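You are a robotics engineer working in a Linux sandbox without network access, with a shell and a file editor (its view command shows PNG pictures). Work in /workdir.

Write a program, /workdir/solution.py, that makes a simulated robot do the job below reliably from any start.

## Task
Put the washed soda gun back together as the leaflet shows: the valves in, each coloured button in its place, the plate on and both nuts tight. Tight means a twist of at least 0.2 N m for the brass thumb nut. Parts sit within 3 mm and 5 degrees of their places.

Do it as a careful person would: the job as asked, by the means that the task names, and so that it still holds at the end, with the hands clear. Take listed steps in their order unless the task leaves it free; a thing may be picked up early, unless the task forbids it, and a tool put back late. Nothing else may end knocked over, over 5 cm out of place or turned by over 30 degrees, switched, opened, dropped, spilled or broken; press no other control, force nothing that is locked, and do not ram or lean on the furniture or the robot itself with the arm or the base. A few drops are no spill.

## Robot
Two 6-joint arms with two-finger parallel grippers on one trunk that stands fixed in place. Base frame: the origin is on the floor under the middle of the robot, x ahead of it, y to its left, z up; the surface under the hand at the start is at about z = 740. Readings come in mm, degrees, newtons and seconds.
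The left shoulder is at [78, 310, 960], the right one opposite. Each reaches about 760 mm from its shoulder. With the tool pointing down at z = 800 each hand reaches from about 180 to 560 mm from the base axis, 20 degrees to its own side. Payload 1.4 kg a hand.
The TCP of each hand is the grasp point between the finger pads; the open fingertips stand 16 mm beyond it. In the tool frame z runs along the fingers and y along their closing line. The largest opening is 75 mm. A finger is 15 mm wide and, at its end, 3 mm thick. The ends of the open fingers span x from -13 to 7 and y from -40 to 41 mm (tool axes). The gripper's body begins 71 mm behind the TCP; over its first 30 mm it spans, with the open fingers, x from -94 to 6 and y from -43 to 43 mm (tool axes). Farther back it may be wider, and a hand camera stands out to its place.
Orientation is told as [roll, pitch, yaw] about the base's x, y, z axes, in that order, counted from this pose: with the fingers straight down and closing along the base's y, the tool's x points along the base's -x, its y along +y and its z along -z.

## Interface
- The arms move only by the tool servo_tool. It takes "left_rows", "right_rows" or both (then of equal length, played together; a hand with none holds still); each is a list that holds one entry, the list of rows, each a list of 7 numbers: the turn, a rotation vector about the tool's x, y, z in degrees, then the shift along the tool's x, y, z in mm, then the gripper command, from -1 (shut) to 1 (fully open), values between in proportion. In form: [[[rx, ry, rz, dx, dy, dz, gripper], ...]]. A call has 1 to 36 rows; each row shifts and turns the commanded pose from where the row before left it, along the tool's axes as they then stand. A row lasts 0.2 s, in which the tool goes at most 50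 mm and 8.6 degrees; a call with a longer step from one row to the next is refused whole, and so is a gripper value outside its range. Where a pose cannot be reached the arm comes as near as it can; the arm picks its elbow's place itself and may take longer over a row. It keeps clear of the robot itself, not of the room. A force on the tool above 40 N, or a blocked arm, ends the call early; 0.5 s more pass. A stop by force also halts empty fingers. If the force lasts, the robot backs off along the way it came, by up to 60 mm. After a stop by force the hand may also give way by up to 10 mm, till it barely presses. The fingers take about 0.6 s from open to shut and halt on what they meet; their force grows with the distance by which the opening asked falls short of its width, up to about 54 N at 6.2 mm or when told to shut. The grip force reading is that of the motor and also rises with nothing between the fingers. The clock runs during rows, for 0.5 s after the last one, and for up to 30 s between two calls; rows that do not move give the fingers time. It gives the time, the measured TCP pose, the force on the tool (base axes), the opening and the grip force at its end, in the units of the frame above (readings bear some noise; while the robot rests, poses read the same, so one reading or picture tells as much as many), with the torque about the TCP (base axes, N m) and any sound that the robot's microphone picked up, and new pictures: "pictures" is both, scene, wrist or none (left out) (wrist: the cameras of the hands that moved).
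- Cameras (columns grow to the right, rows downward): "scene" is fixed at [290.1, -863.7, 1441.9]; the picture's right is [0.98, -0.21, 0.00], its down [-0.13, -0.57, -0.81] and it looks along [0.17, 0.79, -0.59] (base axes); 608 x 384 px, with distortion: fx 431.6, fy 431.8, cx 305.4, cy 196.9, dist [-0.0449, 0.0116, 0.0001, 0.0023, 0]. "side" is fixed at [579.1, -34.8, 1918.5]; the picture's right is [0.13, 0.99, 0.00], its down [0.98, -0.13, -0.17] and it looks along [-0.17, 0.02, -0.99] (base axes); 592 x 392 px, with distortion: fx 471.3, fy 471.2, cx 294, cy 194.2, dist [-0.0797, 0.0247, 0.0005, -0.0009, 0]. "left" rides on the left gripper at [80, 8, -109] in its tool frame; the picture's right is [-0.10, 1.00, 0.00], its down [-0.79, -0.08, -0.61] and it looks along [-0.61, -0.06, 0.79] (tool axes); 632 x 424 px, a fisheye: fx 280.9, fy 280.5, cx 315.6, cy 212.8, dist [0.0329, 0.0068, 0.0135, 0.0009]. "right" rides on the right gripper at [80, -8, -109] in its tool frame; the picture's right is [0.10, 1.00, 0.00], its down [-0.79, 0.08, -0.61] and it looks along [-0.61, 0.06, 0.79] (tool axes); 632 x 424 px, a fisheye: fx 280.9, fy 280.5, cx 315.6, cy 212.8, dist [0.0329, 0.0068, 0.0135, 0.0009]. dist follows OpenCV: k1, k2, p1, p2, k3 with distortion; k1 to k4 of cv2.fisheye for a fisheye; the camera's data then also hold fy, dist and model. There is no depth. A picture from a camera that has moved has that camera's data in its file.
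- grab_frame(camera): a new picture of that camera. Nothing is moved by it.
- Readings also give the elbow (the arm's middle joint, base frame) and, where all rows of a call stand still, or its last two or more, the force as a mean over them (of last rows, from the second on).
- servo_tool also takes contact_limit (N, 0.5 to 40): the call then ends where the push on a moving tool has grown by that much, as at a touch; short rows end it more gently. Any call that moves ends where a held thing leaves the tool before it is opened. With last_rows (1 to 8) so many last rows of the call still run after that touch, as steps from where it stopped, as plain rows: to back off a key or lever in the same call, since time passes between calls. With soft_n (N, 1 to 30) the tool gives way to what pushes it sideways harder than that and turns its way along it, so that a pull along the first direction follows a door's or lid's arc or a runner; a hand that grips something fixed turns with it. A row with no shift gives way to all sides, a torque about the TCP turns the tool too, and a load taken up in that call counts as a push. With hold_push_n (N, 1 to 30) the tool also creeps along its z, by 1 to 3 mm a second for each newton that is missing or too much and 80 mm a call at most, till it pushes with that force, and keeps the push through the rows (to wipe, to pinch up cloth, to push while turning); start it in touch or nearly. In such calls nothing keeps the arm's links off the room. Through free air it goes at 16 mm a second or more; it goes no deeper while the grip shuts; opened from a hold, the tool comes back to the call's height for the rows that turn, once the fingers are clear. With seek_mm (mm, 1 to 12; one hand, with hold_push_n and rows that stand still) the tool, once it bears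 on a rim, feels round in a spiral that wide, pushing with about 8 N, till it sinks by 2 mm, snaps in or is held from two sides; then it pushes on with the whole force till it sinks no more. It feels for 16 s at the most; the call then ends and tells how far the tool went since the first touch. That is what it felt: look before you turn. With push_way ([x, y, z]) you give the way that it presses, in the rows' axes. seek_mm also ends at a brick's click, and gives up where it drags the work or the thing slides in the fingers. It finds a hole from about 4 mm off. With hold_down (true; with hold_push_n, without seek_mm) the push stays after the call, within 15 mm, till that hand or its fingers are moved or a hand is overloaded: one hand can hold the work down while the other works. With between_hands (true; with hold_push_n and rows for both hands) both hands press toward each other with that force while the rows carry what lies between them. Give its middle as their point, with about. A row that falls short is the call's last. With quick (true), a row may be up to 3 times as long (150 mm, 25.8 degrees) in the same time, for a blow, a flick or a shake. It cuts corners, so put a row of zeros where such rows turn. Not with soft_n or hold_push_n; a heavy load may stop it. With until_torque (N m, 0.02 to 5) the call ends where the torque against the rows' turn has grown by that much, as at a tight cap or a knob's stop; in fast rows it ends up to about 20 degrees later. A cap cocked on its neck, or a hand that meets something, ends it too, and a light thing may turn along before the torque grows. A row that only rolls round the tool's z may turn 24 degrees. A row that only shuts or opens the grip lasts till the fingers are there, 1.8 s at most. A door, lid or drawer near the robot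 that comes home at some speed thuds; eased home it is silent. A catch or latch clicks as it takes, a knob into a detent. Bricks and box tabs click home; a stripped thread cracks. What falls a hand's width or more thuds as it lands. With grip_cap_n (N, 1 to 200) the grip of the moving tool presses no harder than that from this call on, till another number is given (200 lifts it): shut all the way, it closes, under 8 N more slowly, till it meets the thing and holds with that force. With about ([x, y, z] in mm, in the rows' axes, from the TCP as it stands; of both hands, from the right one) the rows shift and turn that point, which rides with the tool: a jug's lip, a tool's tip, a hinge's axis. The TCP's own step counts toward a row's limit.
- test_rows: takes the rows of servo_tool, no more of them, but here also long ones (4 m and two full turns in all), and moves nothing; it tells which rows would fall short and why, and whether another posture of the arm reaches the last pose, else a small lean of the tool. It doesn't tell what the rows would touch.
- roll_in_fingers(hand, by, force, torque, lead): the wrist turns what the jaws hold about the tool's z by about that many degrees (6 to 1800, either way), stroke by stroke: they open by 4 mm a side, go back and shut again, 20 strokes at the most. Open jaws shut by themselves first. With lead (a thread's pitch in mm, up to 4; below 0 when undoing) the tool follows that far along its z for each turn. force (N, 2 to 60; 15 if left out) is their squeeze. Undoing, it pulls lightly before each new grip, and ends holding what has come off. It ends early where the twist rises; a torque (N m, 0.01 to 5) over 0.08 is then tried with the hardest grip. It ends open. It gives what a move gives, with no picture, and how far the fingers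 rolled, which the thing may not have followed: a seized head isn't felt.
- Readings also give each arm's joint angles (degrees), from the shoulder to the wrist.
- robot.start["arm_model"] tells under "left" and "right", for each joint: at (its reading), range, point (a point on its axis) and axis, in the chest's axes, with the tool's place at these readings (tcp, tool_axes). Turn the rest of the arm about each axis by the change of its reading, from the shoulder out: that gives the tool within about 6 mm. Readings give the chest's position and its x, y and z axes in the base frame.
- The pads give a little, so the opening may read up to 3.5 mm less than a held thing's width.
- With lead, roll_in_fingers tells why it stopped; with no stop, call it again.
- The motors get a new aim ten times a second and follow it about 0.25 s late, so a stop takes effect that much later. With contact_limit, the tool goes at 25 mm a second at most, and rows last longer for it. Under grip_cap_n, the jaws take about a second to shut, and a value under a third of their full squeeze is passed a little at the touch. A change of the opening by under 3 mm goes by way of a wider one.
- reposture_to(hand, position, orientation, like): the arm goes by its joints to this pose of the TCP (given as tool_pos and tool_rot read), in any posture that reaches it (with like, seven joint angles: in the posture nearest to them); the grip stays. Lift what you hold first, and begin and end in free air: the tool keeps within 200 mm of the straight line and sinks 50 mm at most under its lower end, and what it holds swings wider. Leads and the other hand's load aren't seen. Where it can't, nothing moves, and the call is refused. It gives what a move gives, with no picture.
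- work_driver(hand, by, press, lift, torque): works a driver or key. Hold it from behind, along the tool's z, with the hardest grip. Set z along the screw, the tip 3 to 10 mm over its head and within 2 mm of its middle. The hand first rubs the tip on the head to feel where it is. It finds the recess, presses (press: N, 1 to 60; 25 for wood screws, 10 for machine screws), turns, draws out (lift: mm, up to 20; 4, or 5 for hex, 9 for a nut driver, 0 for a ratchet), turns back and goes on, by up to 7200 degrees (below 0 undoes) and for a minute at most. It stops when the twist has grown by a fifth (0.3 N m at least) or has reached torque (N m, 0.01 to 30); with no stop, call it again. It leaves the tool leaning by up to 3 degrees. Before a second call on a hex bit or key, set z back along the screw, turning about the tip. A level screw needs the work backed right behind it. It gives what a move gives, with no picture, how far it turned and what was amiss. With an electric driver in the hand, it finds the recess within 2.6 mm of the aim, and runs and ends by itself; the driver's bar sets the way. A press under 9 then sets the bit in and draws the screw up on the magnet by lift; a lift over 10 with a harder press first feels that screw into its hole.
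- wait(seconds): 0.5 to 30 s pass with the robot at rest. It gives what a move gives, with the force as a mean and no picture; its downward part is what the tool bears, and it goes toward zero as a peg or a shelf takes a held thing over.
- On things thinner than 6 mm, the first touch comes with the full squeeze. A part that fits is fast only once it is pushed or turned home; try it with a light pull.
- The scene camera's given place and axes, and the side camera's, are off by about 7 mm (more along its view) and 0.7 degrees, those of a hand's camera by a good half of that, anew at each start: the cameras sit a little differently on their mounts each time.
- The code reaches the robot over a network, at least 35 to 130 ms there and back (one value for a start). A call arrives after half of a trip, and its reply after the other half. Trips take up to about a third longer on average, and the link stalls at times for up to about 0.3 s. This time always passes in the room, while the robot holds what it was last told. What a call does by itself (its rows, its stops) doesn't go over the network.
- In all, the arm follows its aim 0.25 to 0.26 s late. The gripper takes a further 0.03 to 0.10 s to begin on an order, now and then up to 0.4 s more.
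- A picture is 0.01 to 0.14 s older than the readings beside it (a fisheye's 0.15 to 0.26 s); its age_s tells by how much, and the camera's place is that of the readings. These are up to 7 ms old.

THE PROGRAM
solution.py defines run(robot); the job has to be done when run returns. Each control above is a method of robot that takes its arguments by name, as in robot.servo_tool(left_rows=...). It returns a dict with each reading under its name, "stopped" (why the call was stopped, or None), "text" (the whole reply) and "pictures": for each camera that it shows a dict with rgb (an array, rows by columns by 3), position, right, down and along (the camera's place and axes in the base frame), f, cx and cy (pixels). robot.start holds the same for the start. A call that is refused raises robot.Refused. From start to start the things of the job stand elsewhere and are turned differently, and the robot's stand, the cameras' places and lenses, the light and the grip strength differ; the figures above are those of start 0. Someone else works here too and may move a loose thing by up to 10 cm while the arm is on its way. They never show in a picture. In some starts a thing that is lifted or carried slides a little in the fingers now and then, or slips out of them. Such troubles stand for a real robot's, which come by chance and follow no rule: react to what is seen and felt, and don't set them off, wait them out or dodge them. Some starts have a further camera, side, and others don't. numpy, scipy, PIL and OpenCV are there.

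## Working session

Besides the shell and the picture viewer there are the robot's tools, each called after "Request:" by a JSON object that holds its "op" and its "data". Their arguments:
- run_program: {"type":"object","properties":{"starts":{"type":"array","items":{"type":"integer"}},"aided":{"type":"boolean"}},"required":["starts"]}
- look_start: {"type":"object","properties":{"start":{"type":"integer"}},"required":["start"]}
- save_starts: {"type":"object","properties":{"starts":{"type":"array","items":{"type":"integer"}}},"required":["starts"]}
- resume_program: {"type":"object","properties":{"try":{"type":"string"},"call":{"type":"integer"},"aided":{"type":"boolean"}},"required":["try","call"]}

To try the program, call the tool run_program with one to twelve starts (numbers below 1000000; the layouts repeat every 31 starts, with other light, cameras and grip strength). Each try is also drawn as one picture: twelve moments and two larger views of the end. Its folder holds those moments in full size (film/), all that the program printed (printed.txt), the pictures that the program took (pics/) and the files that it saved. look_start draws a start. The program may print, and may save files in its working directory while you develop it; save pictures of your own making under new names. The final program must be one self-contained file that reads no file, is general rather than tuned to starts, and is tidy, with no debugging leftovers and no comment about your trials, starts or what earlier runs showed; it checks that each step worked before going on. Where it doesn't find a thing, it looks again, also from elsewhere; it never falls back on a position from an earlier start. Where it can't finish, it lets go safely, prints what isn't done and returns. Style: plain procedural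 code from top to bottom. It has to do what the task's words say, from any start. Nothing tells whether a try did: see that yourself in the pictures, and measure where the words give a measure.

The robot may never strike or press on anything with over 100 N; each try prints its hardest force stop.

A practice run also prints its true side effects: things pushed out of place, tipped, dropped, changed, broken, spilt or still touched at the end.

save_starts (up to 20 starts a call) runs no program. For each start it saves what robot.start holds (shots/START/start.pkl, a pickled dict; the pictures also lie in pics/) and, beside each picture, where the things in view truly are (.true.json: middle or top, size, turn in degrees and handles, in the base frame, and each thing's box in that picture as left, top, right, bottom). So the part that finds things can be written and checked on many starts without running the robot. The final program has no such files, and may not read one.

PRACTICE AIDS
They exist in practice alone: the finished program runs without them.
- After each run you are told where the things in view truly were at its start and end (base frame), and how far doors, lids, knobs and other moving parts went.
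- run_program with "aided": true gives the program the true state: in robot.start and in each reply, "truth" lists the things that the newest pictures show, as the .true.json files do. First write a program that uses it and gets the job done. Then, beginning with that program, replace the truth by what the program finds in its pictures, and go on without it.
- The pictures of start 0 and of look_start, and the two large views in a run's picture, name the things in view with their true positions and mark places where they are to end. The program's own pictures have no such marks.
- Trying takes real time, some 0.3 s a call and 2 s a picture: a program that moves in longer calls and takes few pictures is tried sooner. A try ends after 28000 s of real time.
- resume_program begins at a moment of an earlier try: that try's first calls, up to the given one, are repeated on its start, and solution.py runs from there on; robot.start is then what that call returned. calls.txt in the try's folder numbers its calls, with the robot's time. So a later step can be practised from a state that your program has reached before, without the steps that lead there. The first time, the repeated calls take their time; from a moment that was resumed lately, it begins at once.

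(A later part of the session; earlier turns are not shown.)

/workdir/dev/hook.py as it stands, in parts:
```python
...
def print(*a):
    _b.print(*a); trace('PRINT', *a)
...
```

View /workdir/v/a.png

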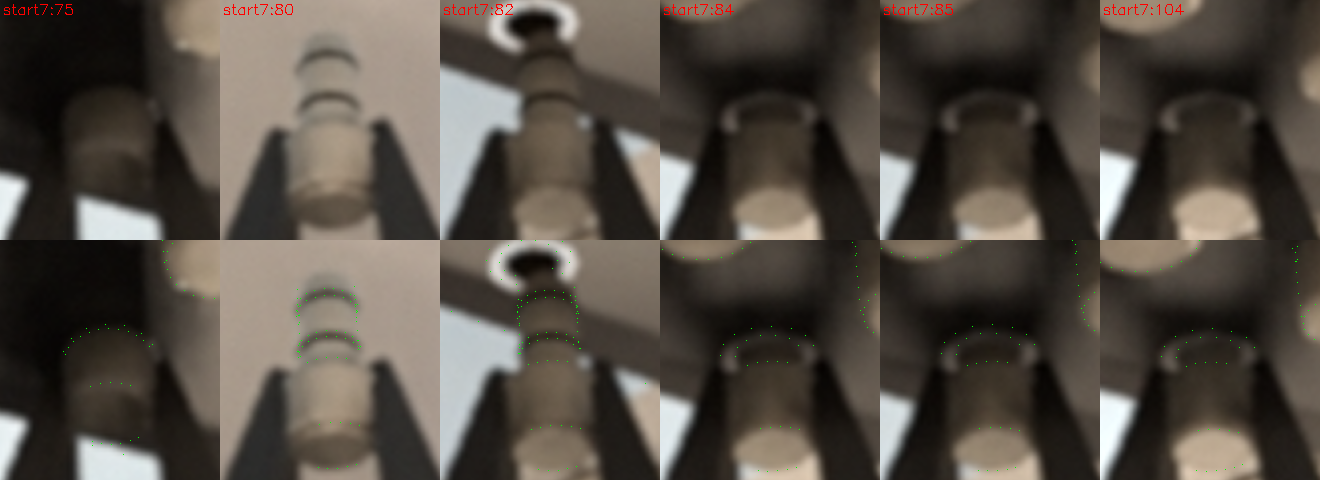

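```bash
cd /workdir; cat > dev/st1.py <<'E'
import sys,glob,re
# per step: number of puts, homes, duration
for d in sorted(glob.glob('/workdir/runs/%s_start*'%sys.argv[1]),key=lambda s:int(s.split('start')[1])):
    out=[];cur=None
    for l in open(d+'/log.txt'):
        w=l.split()
        if len(w)<2 or '/' not in w[0]: continue
        t=int(w[0].split('/')[0])
        if w[1]=='STEP': cur=dict(n=' '.join(w[2:]),t=t,put=0,home=0,low=0,rel=0,tr=0); out.append(cur)
        elif cur:
            if w[1]=='put': cur['put']+=1
            if w[1]=='home': cur['home']+=1
            if w[1]=='lower': cur['low']+=1
            if w[1]=='RELAY': cur['rel']+=1
            if w[1]=='PRINT' and 'done' not in l: cur['tr']+=1
    print(d.split('/')[-1][4:],out and out[0]['t'],' '.join('%s%d/%d%s%s'%(c['n'][0] if 'button' not in c['n'] else 'B',c['put'],c['home'],'r'*c['rel'],'!'*c['tr']) for c in out if c['n'][0]!='t'))
E
python dev/st1.py 031; W=170 ./lg 031_start2 540 700 | grep -v "^v[0-9]* [0-9/]* gun \|lower miss" | cut -d' ' -f1,3- | grep -A45 "STEP valve 3" | head -60
```

```text
start0 366 v3/1 v1/1 v1/1 v1/1 v1/1 v1/1rr B1/1 B1/1 B1/1 B1/1 B1/1 B1/1 p1/1 n2/1 n2/1
start1 217 v1/1 v2/1 v1/1 v1/1 v2/1 v1/1rr B1/1 B2/1 B1/1 B1/1 B1/1 B1/1 p0/0! p0/0! p0/0!
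start2 491 v1/1 v1/1 v15/16! v3/1 v2/1 v1/1 v1/2 B1/1 B1/1 B1/1 B1/1 B1/1 B1/1 p1/1 n1/1 n1/1
start3 454 v1/1 v1/1 v1/1 v1/1 v2/1r v2/1r B1/1 B1/1 B1/1 B1/1 B0/0rr! B0/0rr! B1/1rr B0/0r! B1/1rr p1/1 n1/1 n1/1
start5 183 v2/1 v1/1 v1/1rr v1/1 v1/1 v2/1 B0/0! B1/1 B1/1rr B2/1 B1/1 B1/1 B1/1 p3/1 n1/1 n2/3
start7 179 v2/1 v1/1 v1/1 v2/1 v1/1 v15/16! v1/1 B1/1 B1/1 B1/1 B1/1 B1/1 B1/1 p1/1 n1/1 n1/1r
start8 289 v1/1 v1/1 v1/1 v6/1 v1/1 v2/1 B1/1 B1/1rr B1/1 B1/1 B1/1 B1/1 p0/0! p1/1 n3/1 n2/3
start9 446 v1/1 v1/1 v1/1 v1/1 v2/1 v1/1 B1/1 B1/1 B1/1 B0/0! B0/0! B1/1r B1/1 B1/1 p1/1 n1/1 n1/1
start13 348 v1/1 v1/1 v1/1 v1/1 v1/1 v0/0! v0/0! v2/1rr B3/3 B1/1 B1/1rr B1/1 B2/1rr B1/1 p14/1 n2/1 n1/1r
start18 252 v1/1 v1/1 v1/1 v1/1 v4/1 v1/1 B1/1 B1/1 B2/3 B1/1 B0/0! B0/0! B0/0!
start24 311 v2/1 v1/1 v1/1 v1/1 v1/1 v2/1 B1/1 B1/1 B1/1r B1/1 B1/1 B1/1 p1/1 n1/1 n0/0! n1/1r
start26 350 v1/1 v1/1 v1/1 v2/1 v1/1r v1/1rr B1/1 B1/1rr B0/0! B1/1 B1/1 B1/1 B1/1 p1/1 n2/1 n1/1rr
v89 STEP valve 3
v89 FIT valve_3 [601.24 455.92 763.46] left 376.37 20.0
v90 sight valve [599.17 455.55 763.42] moved [-2.08 -0.37 -0.04] tilt 0.0 0.93 reverse 0.27 ('gun va', [591.0, 458.0, 763.0], 'tilt', 0, 'yaw', 111.0)
v91 sight valve [601.43 454.38 763.29] moved [2.26 -1.17 -0.13] tilt 0.01 0.93 reverse 0.23 ('gun va', [591.0, 458.0, 763.0], 'tilt', 0, 'yaw', 111.0)
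v91 take miss [2.7 -1.02 1.48]
v92 held scores 0.54 0.54 1.82 0.0
v92 held [0.58 0.23 21.95] axis [-0.33 -0. -0.94] moved [-1.24 0.23 -0.72] 0 at [601.83 455.91 798.76] ('gun va', [591.0, 458.0, 799.0], 'tilt', 1, 'yaw', 111.0)
v93 held scores 0.73 0.73 0.6 0.0
v93 held [0.27 0.09 21.77] axis [-0.33 -0. -0.94] moved [-0.32 -0.14 -0.17] 0 at [457.43 -2.17 888.32] ('gun va', [449.0, 2.0, 888.0], 'tilt', 0, 'yaw', 57.0)
v94 held [0.31 0. 21.82] axis [-0.33 0. -0.94] moved [0.04 -0.08 0.05] 0 at [454.24 -0.27 862.09] ('gun va', [446.0, 4.0, 861.0], 'tilt', 1, 'yaw', 57.0)
v94 off seat [-6.99 2.52] over entry 8.31 tilt 0.07 yaw 69.95
v94 put 0 arm miss [-0.02 -0.71 -6.]
v95 held [0.35 -0.06 21.89] axis [-0.33 -0. -0.94] moved [0.04 -0.07 0.07] 0 at [454.31 -2.28 852.44] ('gun va', [446.0, 3.0, 851.0], 'tilt', 0, 'yaw', 57.0)
v95 off seat [-5.25 1.29] over entry -1.53 tilt 0.49 yaw 70.19
v95 put 0 arm miss [-0.83 0.39 0.34]
v96 held [1.4 0.02 20.31] axis [-0.33 -0. -0.94] moved [0.04 -0.02 0.07] 0 at [453.66 -3.37 845.06] ('gun va', [447.0, 1.0, 843.0], 'tilt', 1, 'yaw', 57.0)
v96 off seat [-2.74 0.06] over entry -8.9 tilt 0.24 yaw 70.11
v97 held [1.48 0. 20.4] axis [-0.34 -0. -0.94] moved [0.08 -0.02 0.09] 0 at [453.86 -3.2 840.05] ('gun va', [447.0, 1.0, 838.0], 'tilt', 1, 'yaw', 57.0)
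v97 off seat [-1.02 0.2] over entry -13.75 tilt 0.25 yaw 69.92
v97 home 3 aside -0.28 high 2.2 along -1.66
v98 held [1.51 -0.02 20.45] axis [-0.34 -0. -0.94] moved [0.03 -0.02 0.05] 0 at [453.88 -3.01 839.89] ('gun va', [447.0, 1.0, 838.0], 'tilt', 1, 'yaw', 57.0)
v98 off seat [-1.06 0.17] over entry -13.76 tilt 0.26 yaw 69.8
v98 home 7 aside -0.24 high 2.22 along -1.62
v98 put 0 arm miss [0.02 1.21 -1.54]
v99 held [1.47 0. 20.47] axis [-0.34 -0. -0.94] moved [-0.04 0.02 0.02] 0 at [453.62 -3.7 847.29] ('gun va', [447.0, 0.0, 846.0], 'tilt', 1, 'yaw', 57.0)
v99 off seat [-3.64 -0.44] over entry -6.39 tilt 0.26 yaw 69.93
v100 held [1.51 -0.01 20.52] axis [-0.34 -0. -0.94] moved [0.04 -0.02 0.05] 0 at [454.03 -2.98 839.75] ('gun va', [447.0, 0.0, 838.0], 'tilt', 1, 'yaw', 57.0)
v100 off seat [-1.04 -0.01] over entry -13.87 tilt 0.16 yaw 69.76
v100 home 3 aside -0.07 high 2.16 along -1.51
v101 held [1.55 -0.03 20.56] axis [-0.34 -0. -0.94] moved [0.04 -0.02 0.04] 0 at [454.33 -2. 839.52] ('gun va', [447.0, 0.0, 838.0], 'tilt', 1, 'yaw', 57.0)
v101 off seat [-0.98 -0.09] over entry -13.8 tilt 0.22 yaw 69.67
v101 home 7 aside 0.02 high 2.16 along -1.63
v101 put 0 arm miss [-0.25 -0.72 -7.27]
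v102 held [1.47 -0.06 20.55] axis [-0.35 -0. -0.94] moved [-0.08 -0.03 -0.01] 0 at [455.7 -1.18 853.14] ('gun va', [449.0, 3.0, 852.0], 'tilt', 1, 'yaw', 57.0)
v102 off seat [-6.04 3.15] over entry -0.47 tilt 0.23 yaw 69.96
v102 put 0.8 arm miss [0.69 -0.07 -0.12]
v103 held [1.69 -0.05 20.03] axis [-0.35 -0. -0.94] moved [-0.09 -0.02 -0.01] 0 at [453.58 -3.32 845.67] ('gun va', [447.0, 1.0, 843.0], 'tilt', 1, 'yaw', 57.0)
v103 off seat [-2.79 0.37] over entry -8.11 tilt 0.05 yaw 69.98
v104 held [1.74 -0.1 20.09] axis [-0.35 -0. -0.94] moved [0.06 -0.05 0.06] 0 at [453.29 -2.86 840.13] ('gun va', [447.0, 1.0, 838.0], 'tilt', 1, 'yaw', 57.0)
v104 off seat [-0.73 0.18] over entry -13.43 tilt 0.12 yaw 69.99
v104 home 3 aside -0.22 high 2.19 along -2.18
v105 held [1.79 -0.15 20.15] axis [-0.36 -0. -0.93] moved [0.04 -0.05 0.05] 0 at [453.56 -2.48 840.16] ('gun va', [447.0, 1.0, 838.0], 'tilt', 1, 'yaw', 57.0)
v105 off seat [-0.68 0.13] over entry -13.45 tilt 0.09 yaw 69.8
v105 home 7 aside -0.17 high 2.14 along -2.2
v105 put -0.8 arm miss [-0.94 0.62 -5.08]
v106 held [1.85 -0.22 20.24] axis [-0.36 -0. -0.93] moved [0.06 -0.08 0.09] 0 at [454.02 -3.2 851.15] ('gun va', [448.0, 1.0, 849.0], 'tilt', 2, 'yaw', 57.0)
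```

```bash
cd /workdir; W=170 ./lg 031_start13 0 3000 | grep -v "lower miss" | cut -d' ' -f1,3- | grep -A110 "STEP plate" | grep -v "^v[0-9]* gun under" | cut -c1-175 | head -90
```

```text
v224 STEP plate
v224 FIT plate [411.16 98.9 761.31] right 89.63 15.0
v225 plate [410.87 99.61 760.81] True ('button', [400.0, 105.0, 761.0], 'tilt', 0, 'yaw', -90.0)
v226 plate [412.53 98.32 760.84] True ('button', [400.0, 105.0, 761.0], 'tilt', 0, 'yaw', -90.0)
v226 take miss [-0.99 -3.4 -2.1]
v227 plate [412.42 98.22 760.69] True ('button', [400.0, 105.0, 761.0], 'tilt', 0, 'yaw', -90.0)
v227 take miss [-3.86 -2.8 -5.77]
v228 plate [412.73 98.14 760.72] True ('button', [400.0, 105.0, 761.0], 'tilt', 0, 'yaw', -90.0)
v228 take miss [-1.08 -1.88 -2.55]
v229 plate [412.71 98.44 760.6] True ('button', [400.0, 105.0, 761.0], 'tilt', 0, 'yaw', -90.0)
v229 take miss [-2.28 0.33 -0.99]
v230 held [3.34 -0.14 15.33] axis [-0.28 0.01 -0.96] moved [0.02 -0.14 -0.35] 0.65 at [414.83 97.72 793.74] ('button', [402.0, 104.0, 794.0], 'tilt', 1, 'yaw', -
v231 held [3.4 -0.11 15.23] axis [-0.27 0.01 -0.96] moved [0.06 0.04 -0.11] 0.8 at [419.34 -31.94 888.54] ('button', [408.0, -26.0, 888.0], 'tilt', 1, 'yaw', -12
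v231 gun [464.66 -64.04 835.13] moved [-0.24 -0.42 -1.31] tilt 1.6 0.55
v232 held [3.35 -0.06 15.22] axis [-0.27 0.01 -0.96] moved [-0.05 0.05 -0.01] 0.84 at [462.18 -66.76 865.96] ('button', [451.0, -60.0, 865.0], 'tilt', 1, 'yaw', 
v232 off seat [-2.68 0.16] over entry 4.96 tilt 0.48 yaw 0.08
v232 put 0 arm miss [-0.04 -0.53 -9.72]
v233 held [3.32 -0.04 15.14] axis [-0.31 0.01 -0.95] moved [-0.02 0.02 -0.07] 0.85 at [464.14 -62.38 863.5] ('button', [453.0, -56.0, 863.0], 'tilt', 0, 'yaw', -
v233 off seat [-6.44 0.94] over entry 2.42 tilt 1.77 yaw -0.18
v234 held [3.42 -0.07 15.08] axis [-0.31 0.01 -0.95] moved [0.1 -0.03 -0.06] 0.8 at [418.16 -33.07 887.65] ('button', [408.0, -28.0, 887.0], 'tilt', 1, 'yaw', -1
v234 gun [465.14 -62.58 835.78] moved [0.12 0.29 0.2] tilt 1.64 0.54
v234 put 0 arm miss [-0.17 0.25 -9.56]
v235 held [3.32 -0.04 15.04] axis [-0.33 0. -0.94] moved [-0.1 0.03 -0.04] 0.85 at [464.7 -63.09 863.5] ('button', [454.0, -56.0, 863.0], 'tilt', 0, 'yaw', -122.
v235 off seat [-6.64 -0.23] over entry 2.22 tilt 1.79 yaw 0.08
v236 held [3.43 -0.1 14.97] axis [-0.33 0. -0.94] moved [0.11 -0.06 -0.07] 0.77 at [417.77 -33.22 889.65] ('button', [407.0, -28.0, 889.0], 'tilt', 2, 'yaw', -12
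v236 gun [465.45 -62.48 835.42] moved [0.58 0.21 -0.36] tilt 1.92 0.55
v236 put 0 arm miss [-1.04 -0.84 -10.02]
v237 held [3.31 -0.03 14.93] axis [-0.36 -0. -0.93] moved [-0.12 0.07 -0.04] 0.83 at [465.26 -61.5 863.51] ('button', [454.0, -55.0, 863.0], 'tilt', 0, 'yaw', -1
v237 off seat [-8.34 -0.01] over entry 2.43 tilt 2.02 yaw -0.08
v238 held [3.45 -0.06 14.82] axis [-0.36 -0. -0.93] moved [0.13 -0.04 -0.11] 0.79 at [417.67 -33.73 890.5] ('button', [407.0, -28.0, 890.0], 'tilt', 2, 'yaw', -1
v238 gun [466.4 -62.57 834.94] moved [1.14 -0.39 -0.64] tilt 1.86 0.56
v238 put 0 arm miss [-0.28 0.59 -10.35]
v239 held [3.32 0.01 14.8] axis [-0.4 -0.01 -0.92] moved [-0.13 0.07 -0.02] 0.84 at [466.58 -63.51 863.65] ('button', [455.0, -57.0, 863.0], 'tilt', 0, 'yaw', -1
v239 off seat [-7.58 -1.36] over entry 3.07 tilt 1.94 yaw -0.0
v240 held [3.45 -0.05 14.68] axis [-0.4 -0.01 -0.92] moved [0.13 -0.06 -0.13] 0.78 at [419.1 -34.35 889.05] ('button', [409.0, -29.0, 888.0], 'tilt', 2, 'yaw', -
v240 gun [466.02 -61.97 835.21] moved [-0.53 -0.07 0.13] tilt 1.72 0.55
v240 put 0.8 arm miss [-1.64 0.79 -10.42]
v241 held [3.39 0.01 14.58] axis [-0.43 -0.02 -0.9] moved [-0.06 0.06 -0.09] 0.82 at [467.32 -61.39 863.93] ('button', [456.0, -55.0, 863.0], 'tilt', 0, 'yaw', -
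v241 off seat [-9.57 -1.58] over entry 2.74 tilt 1.97 yaw 0.02
v242 held [3.43 -0.03 14.63] axis [-0.42 -0.02 -0.91] moved [0.04 -0.04 0.04] 0.77 at [419.77 -31.86 890.81] ('button', [409.0, -27.0, 890.0], 'tilt', 2, 'yaw', 
v242 gun [466.64 -61.92 834.95] moved [0.34 -0.69 -0.74] tilt 1.68 0.55
v242 put -0.8 arm miss [0.37 -0.58 -10.48]
v243 held [3.36 0. 14.52] axis [-0.45 -0.02 -0.89] moved [-0.07 0.03 -0.11] 0.84 at [464.53 -62. 863.93] ('button', [454.0, -56.0, 863.0], 'tilt', 0, 'yaw', -122
v243 off seat [-8.35 0.39] over entry 3.2 tilt 1.71 yaw -0.33
v244 held [3.41 0.01 14.52] axis [-0.45 -0.02 -0.89] moved [0.05 0.01 -0.] 0.8 at [418.87 -33.94 887.77] ('button', [408.0, -29.0, 887.0], 'tilt', 2, 'yaw', -122
v244 gun [466.96 -61.03 834.84] moved [0.42 0.14 -0.39] tilt 1.76 0.56
v244 put 0 arm miss [-3.52 0.61 -10.69]
v245 held [3.29 0.02 14.46] axis [-0.48 -0.03 -0.88] moved [-0.12 0.01 -0.06] 0.86 at [469.79 -59.97 863.87] ('button', [459.0, -53.0, 863.0], 'tilt', 1, 'yaw', 
v245 off seat [-13.65 -2.84] over entry 3.87 tilt 1.66 yaw -0.22
v246 held [3.36 0.02 14.43] axis [-0.48 -0.03 -0.88] moved [0.07 -0. -0.03] 0.8 at [419.5 -33.72 885.72] ('button', [409.0, -29.0, 885.0], 'tilt', 1, 'yaw', -122
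v246 gun [466.78 -61.01 833.79] moved [0.05 0.59 -0.72] tilt 1.64 0.55
v246 put 0 arm miss [-4.58 -1.42 -11.78]
v247 held [3.25 0.01 14.37] axis [-0.51 -0.04 -0.86] moved [-0.12 -0. -0.05] 0.84 at [469.41 -57.01 863.82] ('button', [458.0, -51.0, 863.0], 'tilt', 1, 'yaw', -
v247 off seat [-16.49 -1.14] over entry 4.76 tilt 1.51 yaw -0.49
v248 held [3.32 -0.01 14.31] axis [-0.51 -0.04 -0.86] moved [0.07 -0.02 -0.06] 0.79 at [420.67 -33.85 885.55] ('button', [410.0, -29.0, 885.0], 'tilt', 1, 'yaw',
v248 gun [467.36 -60.69 834.92] moved [0.46 0.65 1.35] tilt 1.75 0.54
v248 put 1.5 arm miss [-3.36 -0.29 -10.78]
v249 held [3.24 0.03 14.29] axis [-0.54 -0.04 -0.84] moved [-0.08 0.04 -0.02] 0.84 at [470.47 -57.57 863.98] ('button', [459.0, -51.0, 863.0], 'tilt', 1, 'yaw', 
v249 off seat [-15.69 -2.31] over entry 3.61 tilt 1.46 yaw -0.15
v250 held [3.25 0.02 14.31] axis [-0.54 -0.04 -0.84] moved [0.01 -0.01 0.02] 0.81 at [418.5 -34.33 881.72] ('button', [408.0, -30.0, 881.0], 'tilt', 1, 'yaw', -1
v250 gun [467.07 -59.92 835.7] moved [-0.46 0.68 0.83] tilt 1.73 0.54
v250 put -1.5 arm miss [-2.29 -0.57 -10.23]
v251 held [3.2 0.06 14.28] axis [-0.57 -0.05 -0.82] moved [-0.05 0.04 -0.03] 0.82 at [467.54 -59.38 864.] ('button', [456.0, -53.0, 863.0], 'tilt', 1, 'yaw', -12
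v251 off seat [-13.51 -2.45] over entry 3.02 tilt 1.39 yaw 0.04
v252 held [3.29 0.05 14.17] axis [-0.57 -0.05 -0.82] moved [0.09 -0.01 -0.11] 0.81 at [417.66 -33.54 883.31] ('button', [407.0, -29.0, 882.0], 'tilt', 1, 'yaw', 
v252 gun [467.02 -60.09 835.43] moved [0.9 -0.1 -0.05] tilt 1.77 0.54
v252 put 0 arm miss [-1.6 0.85 -10.6]
v253 held [3.14 0.1 14.27] axis [-0.59 -0.05 -0.81] moved [-0.15 0.05 0.1] 0.82 at [468.8 -60.04 864.04] ('button', [457.0, -54.0, 863.0], 'tilt', 1, 'yaw', -122
v253 off seat [-13.66 -4.01] over entry 3.09 tilt 1.35 yaw -0.02
v254 held [3.22 0.07 14.16] axis [-0.59 -0.05 -0.81] moved [0.08 -0.03 -0.11] 0.8 at [417.47 -32.46 884.33] ('button', [407.0, -29.0, 883.0], 'tilt', 1, 'yaw', -
v254 gun [466.44 -60.23 836.26] moved [0.05 -0.65 0.81] tilt 1.61 0.54
v254 put 0 arm miss [-2.49 0.01 -9.89]
v255 held [3.22 0.12 14.03] axis [-0.61 -0.06 -0.79] moved [0.01 0.05 -0.13] 0.79 at [468.01 -58.92 864.25] ('button', [456.0, -53.0, 863.0], 'tilt', 1, 'yaw', -
v255 off seat [-14.55 -3.08] over entry 2.47 tilt 1.23 yaw -0.11
v256 held [3.24 0.11 14.07] axis [-0.61 -0.06 -0.79] moved [0.02 -0.01 0.04] 0.81 at [418.7 -30.13 885.34] ('button', [408.0, -25.0, 884.0], 'tilt', 1, 'yaw', -1
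v256 gun [466.67 -61.53 836.61] moved [0.78 -1.54 0.33] tilt 1.53 0.54
v256 put 2.2 arm miss [-3.41 1.1 -9.95]
v257 held [3.26 0.09 13.94] axis [-0.62 -0.06 -0.78] moved [0.02 -0.02 -0.13] 0.8 at [470.81 -58.76 864.68] ('button', [459.0, -52.0, 863.0], 'tilt', 1, 'yaw', -
v257 off seat [-16.85 -3.84] over entry 2.5 tilt 0.87 yaw -0.11
v258 held [3.22 0.08 14.07] axis [-0.62 -0.06 -0.78] moved [-0.04 -0.01 0.13] 0.82 at [420.16 -33.01 886.75] ('button', [409.0, -28.0, 886.0], 'tilt', 1, 'yaw', 
v258 gun [467. -61.54 836.7] moved [0.26 -0.07 0.01] tilt 1.55 0.53
v258 put -2.2 arm miss [1.03 0.46 -0.85]
v259 held [3.09 0.09 14.15] axis [-0.62 -0.06 -0.78] moved [-0.13 0.01 0.09] 0.77 at [463.31 -64.84 854.31] ('button', [452.0, -59.0, 853.0], 'tilt', 0, 'yaw', -
v259 off seat [-3.12 -0.06] over entry -7.88 tilt 1.43 yaw -0.16
v260 held [3.08 0.08 14.39] axis [-0.62 -0.06 -0.78] moved [-0.01 -0.01 0.23] 0.55 at [463.69 -62.82 846.42] ('button', [453.0, -58.0, 845.0], 'tilt', 0, 'yaw', 
v260 off seat [0.72 0.17] over entry -16.17 tilt 1.38 yaw -0.17
v260 home 3 aside -0.52 high 1.58 along -3.91
v261 gun [465.05 -63.73 838.99] moved [-0.81 -3.28 1.89] tilt 0.96 0.62
v261 seated 0.23 ('button', [453.0, -58.0, 844.0], 'tilt', 0, 'yaw', -123.0) ('soda g', [438.0, -81.0, 805.0], 'tilt', 0, 'yaw', -123.0)
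v261 STEP nut 1
```

```bash
cd /workdir; cat > dev/st2.py <<'E'
import sys,glob,re
import numpy as np
for d in sorted(glob.glob('/workdir/runs/%s_start*'%sys.argv[1]),key=lambda s:int(s.split('start')[1])):
    out=[];cur=None;hand=''
    for l in open(d+'/log.txt'):
        w=l.replace('[',' ').replace(']',' ').split()
        if len(w)<3 or '/' not in w[0]: continue
        if w[1]=='STEP': cur=dict(n=w[2][0] if 'button' not in l else 'B',z=[],t=[],h=''); out.append(cur)
        elif cur and w[1]=='.': hand=w[3]
        elif cur and w[1]=='gun' and 'moved' in l: cur['z'].append(float(w[4])); cur['t'].append(float(w[10])); cur['h']=hand
    print(d.split('/')[-1][9:],' '.join('%s%s%.1f/%.1f'%(c['n'],c['h'],np.mean(c['z'])-838,np.mean(c['t'])) for c in out if c['z']))
E
python dev/st2.py 031; sed -n 1,175p src/b_vision.py
```

```text
0 vl1.1/0.5 vr1.6/0.6 vl1.4/1.1 vl0.7/1.5 vl0.9/1.1 vr0.2/0.5 Br0.5/0.3 Br0.7/0.3 Br0.8/0.3 Br0.3/1.0 Bl-0.3/1.3 Br-1.3/1.5 pl-0.1/0.7 nl0.5/0.2 tl2.2/0.2 nl1.0/0.3 tl0.8/0.7
1 vr1.4/0.3 vl1.6/0.5 vl1.3/1.0 vl1.0/1.7 vl1.0/1.1 vl0.7/0.4 Br0.4/0.2 Bl1.3/0.3 Br0.8/0.8 Br1.3/1.0 Br1.1/1.6 Br0.7/1.8
2 vl1.7/0.7 vl2.0/1.2 vl2.2/1.6 vl1.8/1.5 vl1.2/1.8 vl1.4/1.2 vl1.1/0.7 Bl0.6/0.9 Br0.0/0.5 Bl0.2/1.1 Br-1.3/1.5 Br-1.7/2.0 Bl0.6/1.7 pl1.5/1.2 nl0.6/0.6 tl1.5/0.2 nr1.0/0.5 tr-0.5/0.3
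3 vl-0.1/0.4 vl-0.2/0.5 vr-0.3/0.8 vl-1.7/1.0 vl-1.7/0.9 vr-0.2/0.4 Br-0.7/0.9 Br-0.2/1.3 Bl-1.5/0.8 Br-1.2/1.2 Bl-2.0/0.7 Br-1.5/1.9 pl-1.7/1.7 nr-1.4/1.7 tl-2.8/1.2 nr-1.2/1.5 tl-2.0/0.8
5 vr1.9/0.3 vr1.9/0.4 vr2.0/0.8 vl0.6/1.6 vl0.4/1.2 vl0.3/0.6 Br1.4/0.5 Br1.5/0.6 Br1.7/0.6 Br1.0/1.0 Br0.9/1.1 Br0.9/1.4 pr-0.3/1.4 nr1.8/0.5 tr1.8/0.4 nr2.4/0.9 tr1.2/0.2
7 vl0.4/0.7 vl1.2/0.9 vr0.3/1.4 vl-0.4/1.7 vl0.0/1.2 vl0.1/0.6 vl0.6/0.9 Br-0.8/0.9 Br-0.9/1.4 Br-0.1/1.5 Br-1.8/1.6 Br0.7/0.6 Br-0.4/0.4 pl1.0/0.2 nr-1.0/0.6 tl-1.5/0.2 nr0.2/0.8 tl1.3/0.6
8 vl1.8/0.5 vl2.0/1.0 vl2.2/1.5 vl1.3/2.1 vr0.2/1.3 vl1.0/0.8 Br0.0/0.5 Bl0.8/0.4 Br1.0/0.3 Br0.8/0.6 Br0.9/1.8 Br-0.2/2.1 pr-0.3/0.7 nr2.4/1.6 tr1.9/1.2 nr2.2/2.0 tr1.8/0.8
9 vr1.8/0.4 vl1.4/1.3 vl1.3/1.7 vr0.8/2.2 vl1.0/1.5 vr0.6/1.0 Br1.0/0.4 Br0.9/0.4 Br1.1/0.2 Br0.1/1.0 Br0.3/0.8 Br-0.3/0.9 pr0.4/0.7 nr1.5/0.4 tl0.9/1.0 nr0.9/0.9 tl0.5/1.3
13 vl2.0/0.5 vr0.8/0.7 vr1.0/0.8 vl1.4/1.4 vl1.4/1.0 vl1.0/0.4 Br-0.4/0.8 Br0.5/0.7 Bl0.3/1.1 Br-0.8/1.3 Bl0.6/1.2 Br-1.3/1.1 pr-2.4/1.6 nr-0.1/1.2 tr0.3/1.4 nr-0.3/0.7 tr-1.1/0.8
18 vr2.2/0.3 vr1.8/0.7 vl0.8/1.5 vl0.6/1.9 vl0.4/0.9 vl0.0/0.8 Br1.9/0.8 Br2.0/0.8 Br1.7/0.7 Br1.0/0.8
24 vl1.4/0.6 vl1.3/1.5 vl1.0/2.0 vr0.3/1.7 vl0.7/1.4 vl0.5/0.9 Br0.3/0.7 Bl0.6/0.4 Bl0.7/0.3 Br0.4/1.2 Br1.4/0.7 Bl0.6/1.7 pl0.6/2.1 nr-0.2/0.6 tl0.0/0.4 nr0.7/0.4 tl1.8/0.3
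26 vl1.5/0.7 vl1.5/1.2 vl1.6/1.4 vl0.6/1.8 vl0.9/1.5 vl0.5/1.0 Br1.0/0.4 Bl0.0/0.9 Br0.8/0.8 Br0.3/1.5 Br0.0/1.6 Br0.5/2.0 pl1.7/0.7 nr0.3/0.8 tl0.7/1.4 nr0.2/1.0 tr-0.8/0.5


# ---------------------------------------------------------------- pictures

def new_view(hand, reply):
    picture = reply['pictures'][hand]
    view = dict(hand=hand, joints=read_joints(reply, hand), play=np.zeros(6), width=reply[hand + '_width'],
                rgb=picture['rgb'], focal=np.array([picture['f'], picture['fy']]),
                centre=np.array([picture['cx'], picture['cy']]), lens=np.array(picture['dist']))
    usual = np.median(picture['rgb'][:300:4, 80:-80:4], axis=(0, 1)) + 10
    view['level'], view['balance'] = usual.mean(), (usual.mean() / usual).astype(np.float32)
    aim(view)
    view['area'] = open_area(view, 7)
    return view


def aim(view):
    """Sets a view's hand and camera by the calibration as it stands."""
    hand = view['hand']
    view['p'], view['R'] = tool_pose(hand, view['joints'] + joint_errors(hand, view['joints']) + view['play'])
    view['eye'], view['axes'] = place_on(view, job.mount[hand]['p']), view['R'] @ job.mount[hand]['R']


def lens_bend(view, angle):
    k, square = view['lens'], angle * angle
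    return 1 + square * (k[0] + square * (k[1] + square * (k[2] + square * k[3])))


def project(view, points):
    local = (points - view['eye']) @ view['axes']
    off = np.hypot(local[..., 0], local[..., 1]) + 1e-9
    angle = np.arctan2(off, local[..., 2])
    return local[..., :2] * (angle * lens_bend(view, angle) / off)[..., None] * view['focal'] + view['centre']


def sample(image, pixels):
    flat = np.zeros((-(-pixels[..., 0].size // 1000) * 1000 + 1000, 2), np.float32)
    flat[:pixels[..., 0].size] = pixels.reshape(-1, 2)
    found = cv2.remap(image, flat.reshape(-1, 1000, 2), None, cv2.INTER_LINEAR)
    return found.reshape(len(flat), -1)[:pixels[..., 0].size].reshape(pixels.shape[:-1] + image.shape[2:])


def smoothed(view, blur=0.6):
    return cv2.GaussianBlur(view['rgb'] * view['balance'], (0, 0), blur)


def finger_corners(width, side):
    z, back, inner, outer = FINGER.T
    return np.vstack([np.c_[x, side * (width / 2 + y), z] for x in (FINGER_FRONT + 0 * z, back) for y in (inner, outer)])


def open_area(view, margin=3):
    """Mask of the pixels that show neither the hand nor the rim of the lens."""
    mask = np.zeros(view['rgb'].shape[:2], np.uint8)
    cv2.circle(mask, tuple(int(c) for c in view['centre']), int(1.1 * view['focal'][0]), 1, -1)
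    palm = np.array([(x, y, z) for x in (-94, 8) for y in (-40, 0, 40) for z in (-66, -95)], float)
    for corners in (palm, finger_corners(view['width'], 1), finger_corners(view['width'], -1)):
        for part in (corners[corners[:, 2] >= -20], corners[corners[:, 2] <= -20]):
            if len(part):
                cv2.fillConvexPoly(mask, cv2.convexHull(project(view, place_on(view, part)).round().astype(np.int32)), 0)
    return cv2.erode(mask, np.ones((2 * margin + 1,) * 2, np.uint8), borderValue=0)


def in_sight(view, area, points, things):
    seen = np.ones(len(points), bool) if area is None else sample(area, project(view, points)) > 0
    sight = unit(points - view['eye'])
    for thing in things:
        middle = thing['p'] - view['eye']
        near = seen & (middle @ middle - np.maximum(sight @ middle, 0) ** 2 < RADIUS[thing['kind']] ** 2)
        if near.any():
            seen[near] = ~hidden_by(thing, points[near], view['eye'])
    return seen


# ---------------------------------------------------------------- the edges that things show
# An edge point is a row: place, direction, weight, shade. Seen from outside, the picture is
# brighter to the left of the direction for shade 1 and darker for -1; 0 leaves it open.

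def polyline(corners, step, weight=1.0, shade=0):
    rows = []
    for a, b in zip(corners, corners[1:]):
        a, b = np.array(a, float), np.array(b, float)
        count = max(1, round(length(b - a) / step))
        rows += [np.r_[a + (b - a) * (k + 0.5) / count, unit(b - a), weight, shade] for k in range(count)]
    return np.array(rows)


def rim(middle, radius, step, weight=1.0, shade=0):
    count = max(8, int(2 * np.pi * radius / step))
    angle, zero = np.arange(count) * 2 * np.pi / count, np.zeros(count)
    cos, sin = np.cos(angle), np.sin(angle)
    return np.c_[middle + radius * np.c_[cos, sin, zero], -sin, cos, zero, zero + weight, zero + shade]


def top_outline(solid, step, weight=1.0, shade=0):
    x, y, _, z, half_x, half_y, radius = solid
    corners = [(x + sx * (half_x - radius) + radius * np.cos(a), y + sy * (half_y - radius) + radius * np.sin(a), z)
               for k, (sx, sy) in enumerate([(1, 1), (-1, 1), (-1, -1), (1, -1)]) for a in (k + np.arange(3) / 2) * np.pi / 2]
    return polyline(corners + corners[:1], step, weight, shade)


def flanks(solid, eye, step, weight):
    """The two sides of a round prism as they are seen from the eye."""
    x, y, bottom, top, radius = solid[:5]
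    side = unit(np.array([y - eye[1], eye[0] - x, 0])) * radius
    steep = max(0.2, length(unit(eye - [x, y, top])[:2]))
    heights = np.arange(bottom + 0.7, top - 0.5, step / steep)
    return np.vstack([np.c_[[x, y, 0] + s * side + np.outer(heights, Z), np.tile(np.r_[Z, weight, 0], (len(heights), 1))]
                      for s in (-1, 1)])


def fixed_edges():
    side = [(x, -y, 0) for x, y in GUN_SIDE] + [(x, y, 0) for x, y in GUN_SIDE[::-1]]
    edges = {kind: [rim(z * Z, r, 1.3, weight) for r, z, weight in rims] for kind, rims in RIMS.items()}
    edges['plate'] = ([rim(p + 2.5 * Z, 9.15, 3) for p in PORTS] + [rim(p + 2.5 * Z, 3.5, 2) for p in STUDS]
                      + [top_outline(SOLIDS['plate'][0], 4, 0.5)])
    edges['board'] = ([top_outline(SOLIDS['board'][0], 8, 0.7, 1), top_outline(SOLIDS['board'][1], 8, 0.3, 1)]
                      + [rim(p, 4.5, 3, 1, -1) for p in RACK_HOLES])
    edges['port'] = [rim(0 * Z, 4.3, 2, 1, -1), rim(0 * Z, 6.25, 2.5, 1, 1)]
    edges['gun'] = [rows + np.r_[p, [0] * 5] for p in PORTS for rows in edges['port']] + [polyline(side + side[:1], 5, 0.3, -1)]
    ends = np.vstack([polyline(side + side[:1], 2, 1, -1), top_outline(SOLIDS['gun'][2], 3)])
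    edges['gun ends'] = [ends[np.abs(ends[:, 0]) > 90]]
    edges['leaflet'] = [top_outline(SOLIDS['leaflet'][0], 10)]
    return {kind: np.vstack(rows) for kind, rows in edges.items()}


EDGES = fixed_edges()


def edges_of(thing, view):
    """Edge points of a thing and of what is seated on it, in the base frame."""
    kind, eye = thing['kind'], (view['eye'] - thing['p']) @ thing['R']
    if kind == 'fingers':
        rows = []
        for side in (1, -1):
            front, outer, back, _ = finger_corners(view['width'], side).reshape(4, -1, 3)
            rows.append(polyline([*outer[3:], front[-1]], 1.5, 1, -side))
            if view['width'] > 30:
                rows.append(polyline([front[-1], *back[:2:-1]], 1.5, 0.5, -side))
        rows = np.vstack(rows)
        rows[:, :3] -= job.mount[view['hand']]['p']
    else:
        round_ones = SOLIDS[kind] if kind in RIMS else SOLIDS[kind][6:8] if kind == 'gun' else []
        rows = np.vstack([EDGES[kind]] + [flanks(solid, eye, 1.3, 1.3) for solid in round_ones if solid[3] - solid[2] > 3])
    rows = np.c_[place_on(thing, rows[:, :3]), rows[:, 3:6] @ thing['R'].T, rows[:, 6:]]
    return np.vstack([rows] + [edges_of(rider, view) for rider in thing['riders']])


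def in_picture(view, rows):
    """Pixels of edge points, and their normals, which point to the left of the edge."""
    pixels = project(view, rows[..., :3])
    along = unit(project(view, rows[..., :3] + 0.05 * rows[..., 3:6]) - pixels)
    return pixels, np.stack([along[..., 1], -along[..., 0]], -1)


def tint_of(kind, coarse):
    """The mix of colours in which a thing's shaded edges stand out; from afar the board is told by its blue alone."""
    return np.array([0.58] * 3 if kind != 'board' else [-1, 0, 1] if coarse else [-0.6, 0.2, 0.8], np.float32)


def nearest_edges(image, pixels, normals, shade, tint, reach):
    """How far along its normal each point is from an edge of the picture, and how clear that edge is."""
    steps = np.arange(-np.ceil(reach) - 2, np.ceil(reach) + 3)
    along = normals[:, ::-1] * [1, -1]
    strip = sample(image, pixels[:, None] + steps[:, None] * normals[:, None] + np.multiply.outer([-1, 0, 1], along)[:, :, None])
    slope = (strip[:, :, 2:] - strip[:, :, :-2]).mean(0) / 2
    askew = length(strip[2, :, 1:-1] - strip[0, :, 1:-1]) / 2
    strength = np.where(shade[:, None] == 0, length(slope), np.maximum(shade[:, None] * (slope @ tint), 0))
    clear = (strength ** 2 / (strength ** 2 + 2 * askew ** 2 + 20))[:, 1:-1]
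    before, here, after = strength[:, :-2], strength[:, 1:-1], strength[:, 2:]
    offset = steps[2:-2] + np.clip(0.5 * (before - after) / np.minimum(before - 2 * here + after, -1e-6), -0.5, 0.5)
    merit = (here >= before) * (here >= after) * clear * here ** 0.3 * np.exp(-0.7 * (offset / reach) ** 2)
    best = np.arange(len(pixels)), merit.argmax(1)
    return offset[best], clear[best] * (merit[best] > 0)
```

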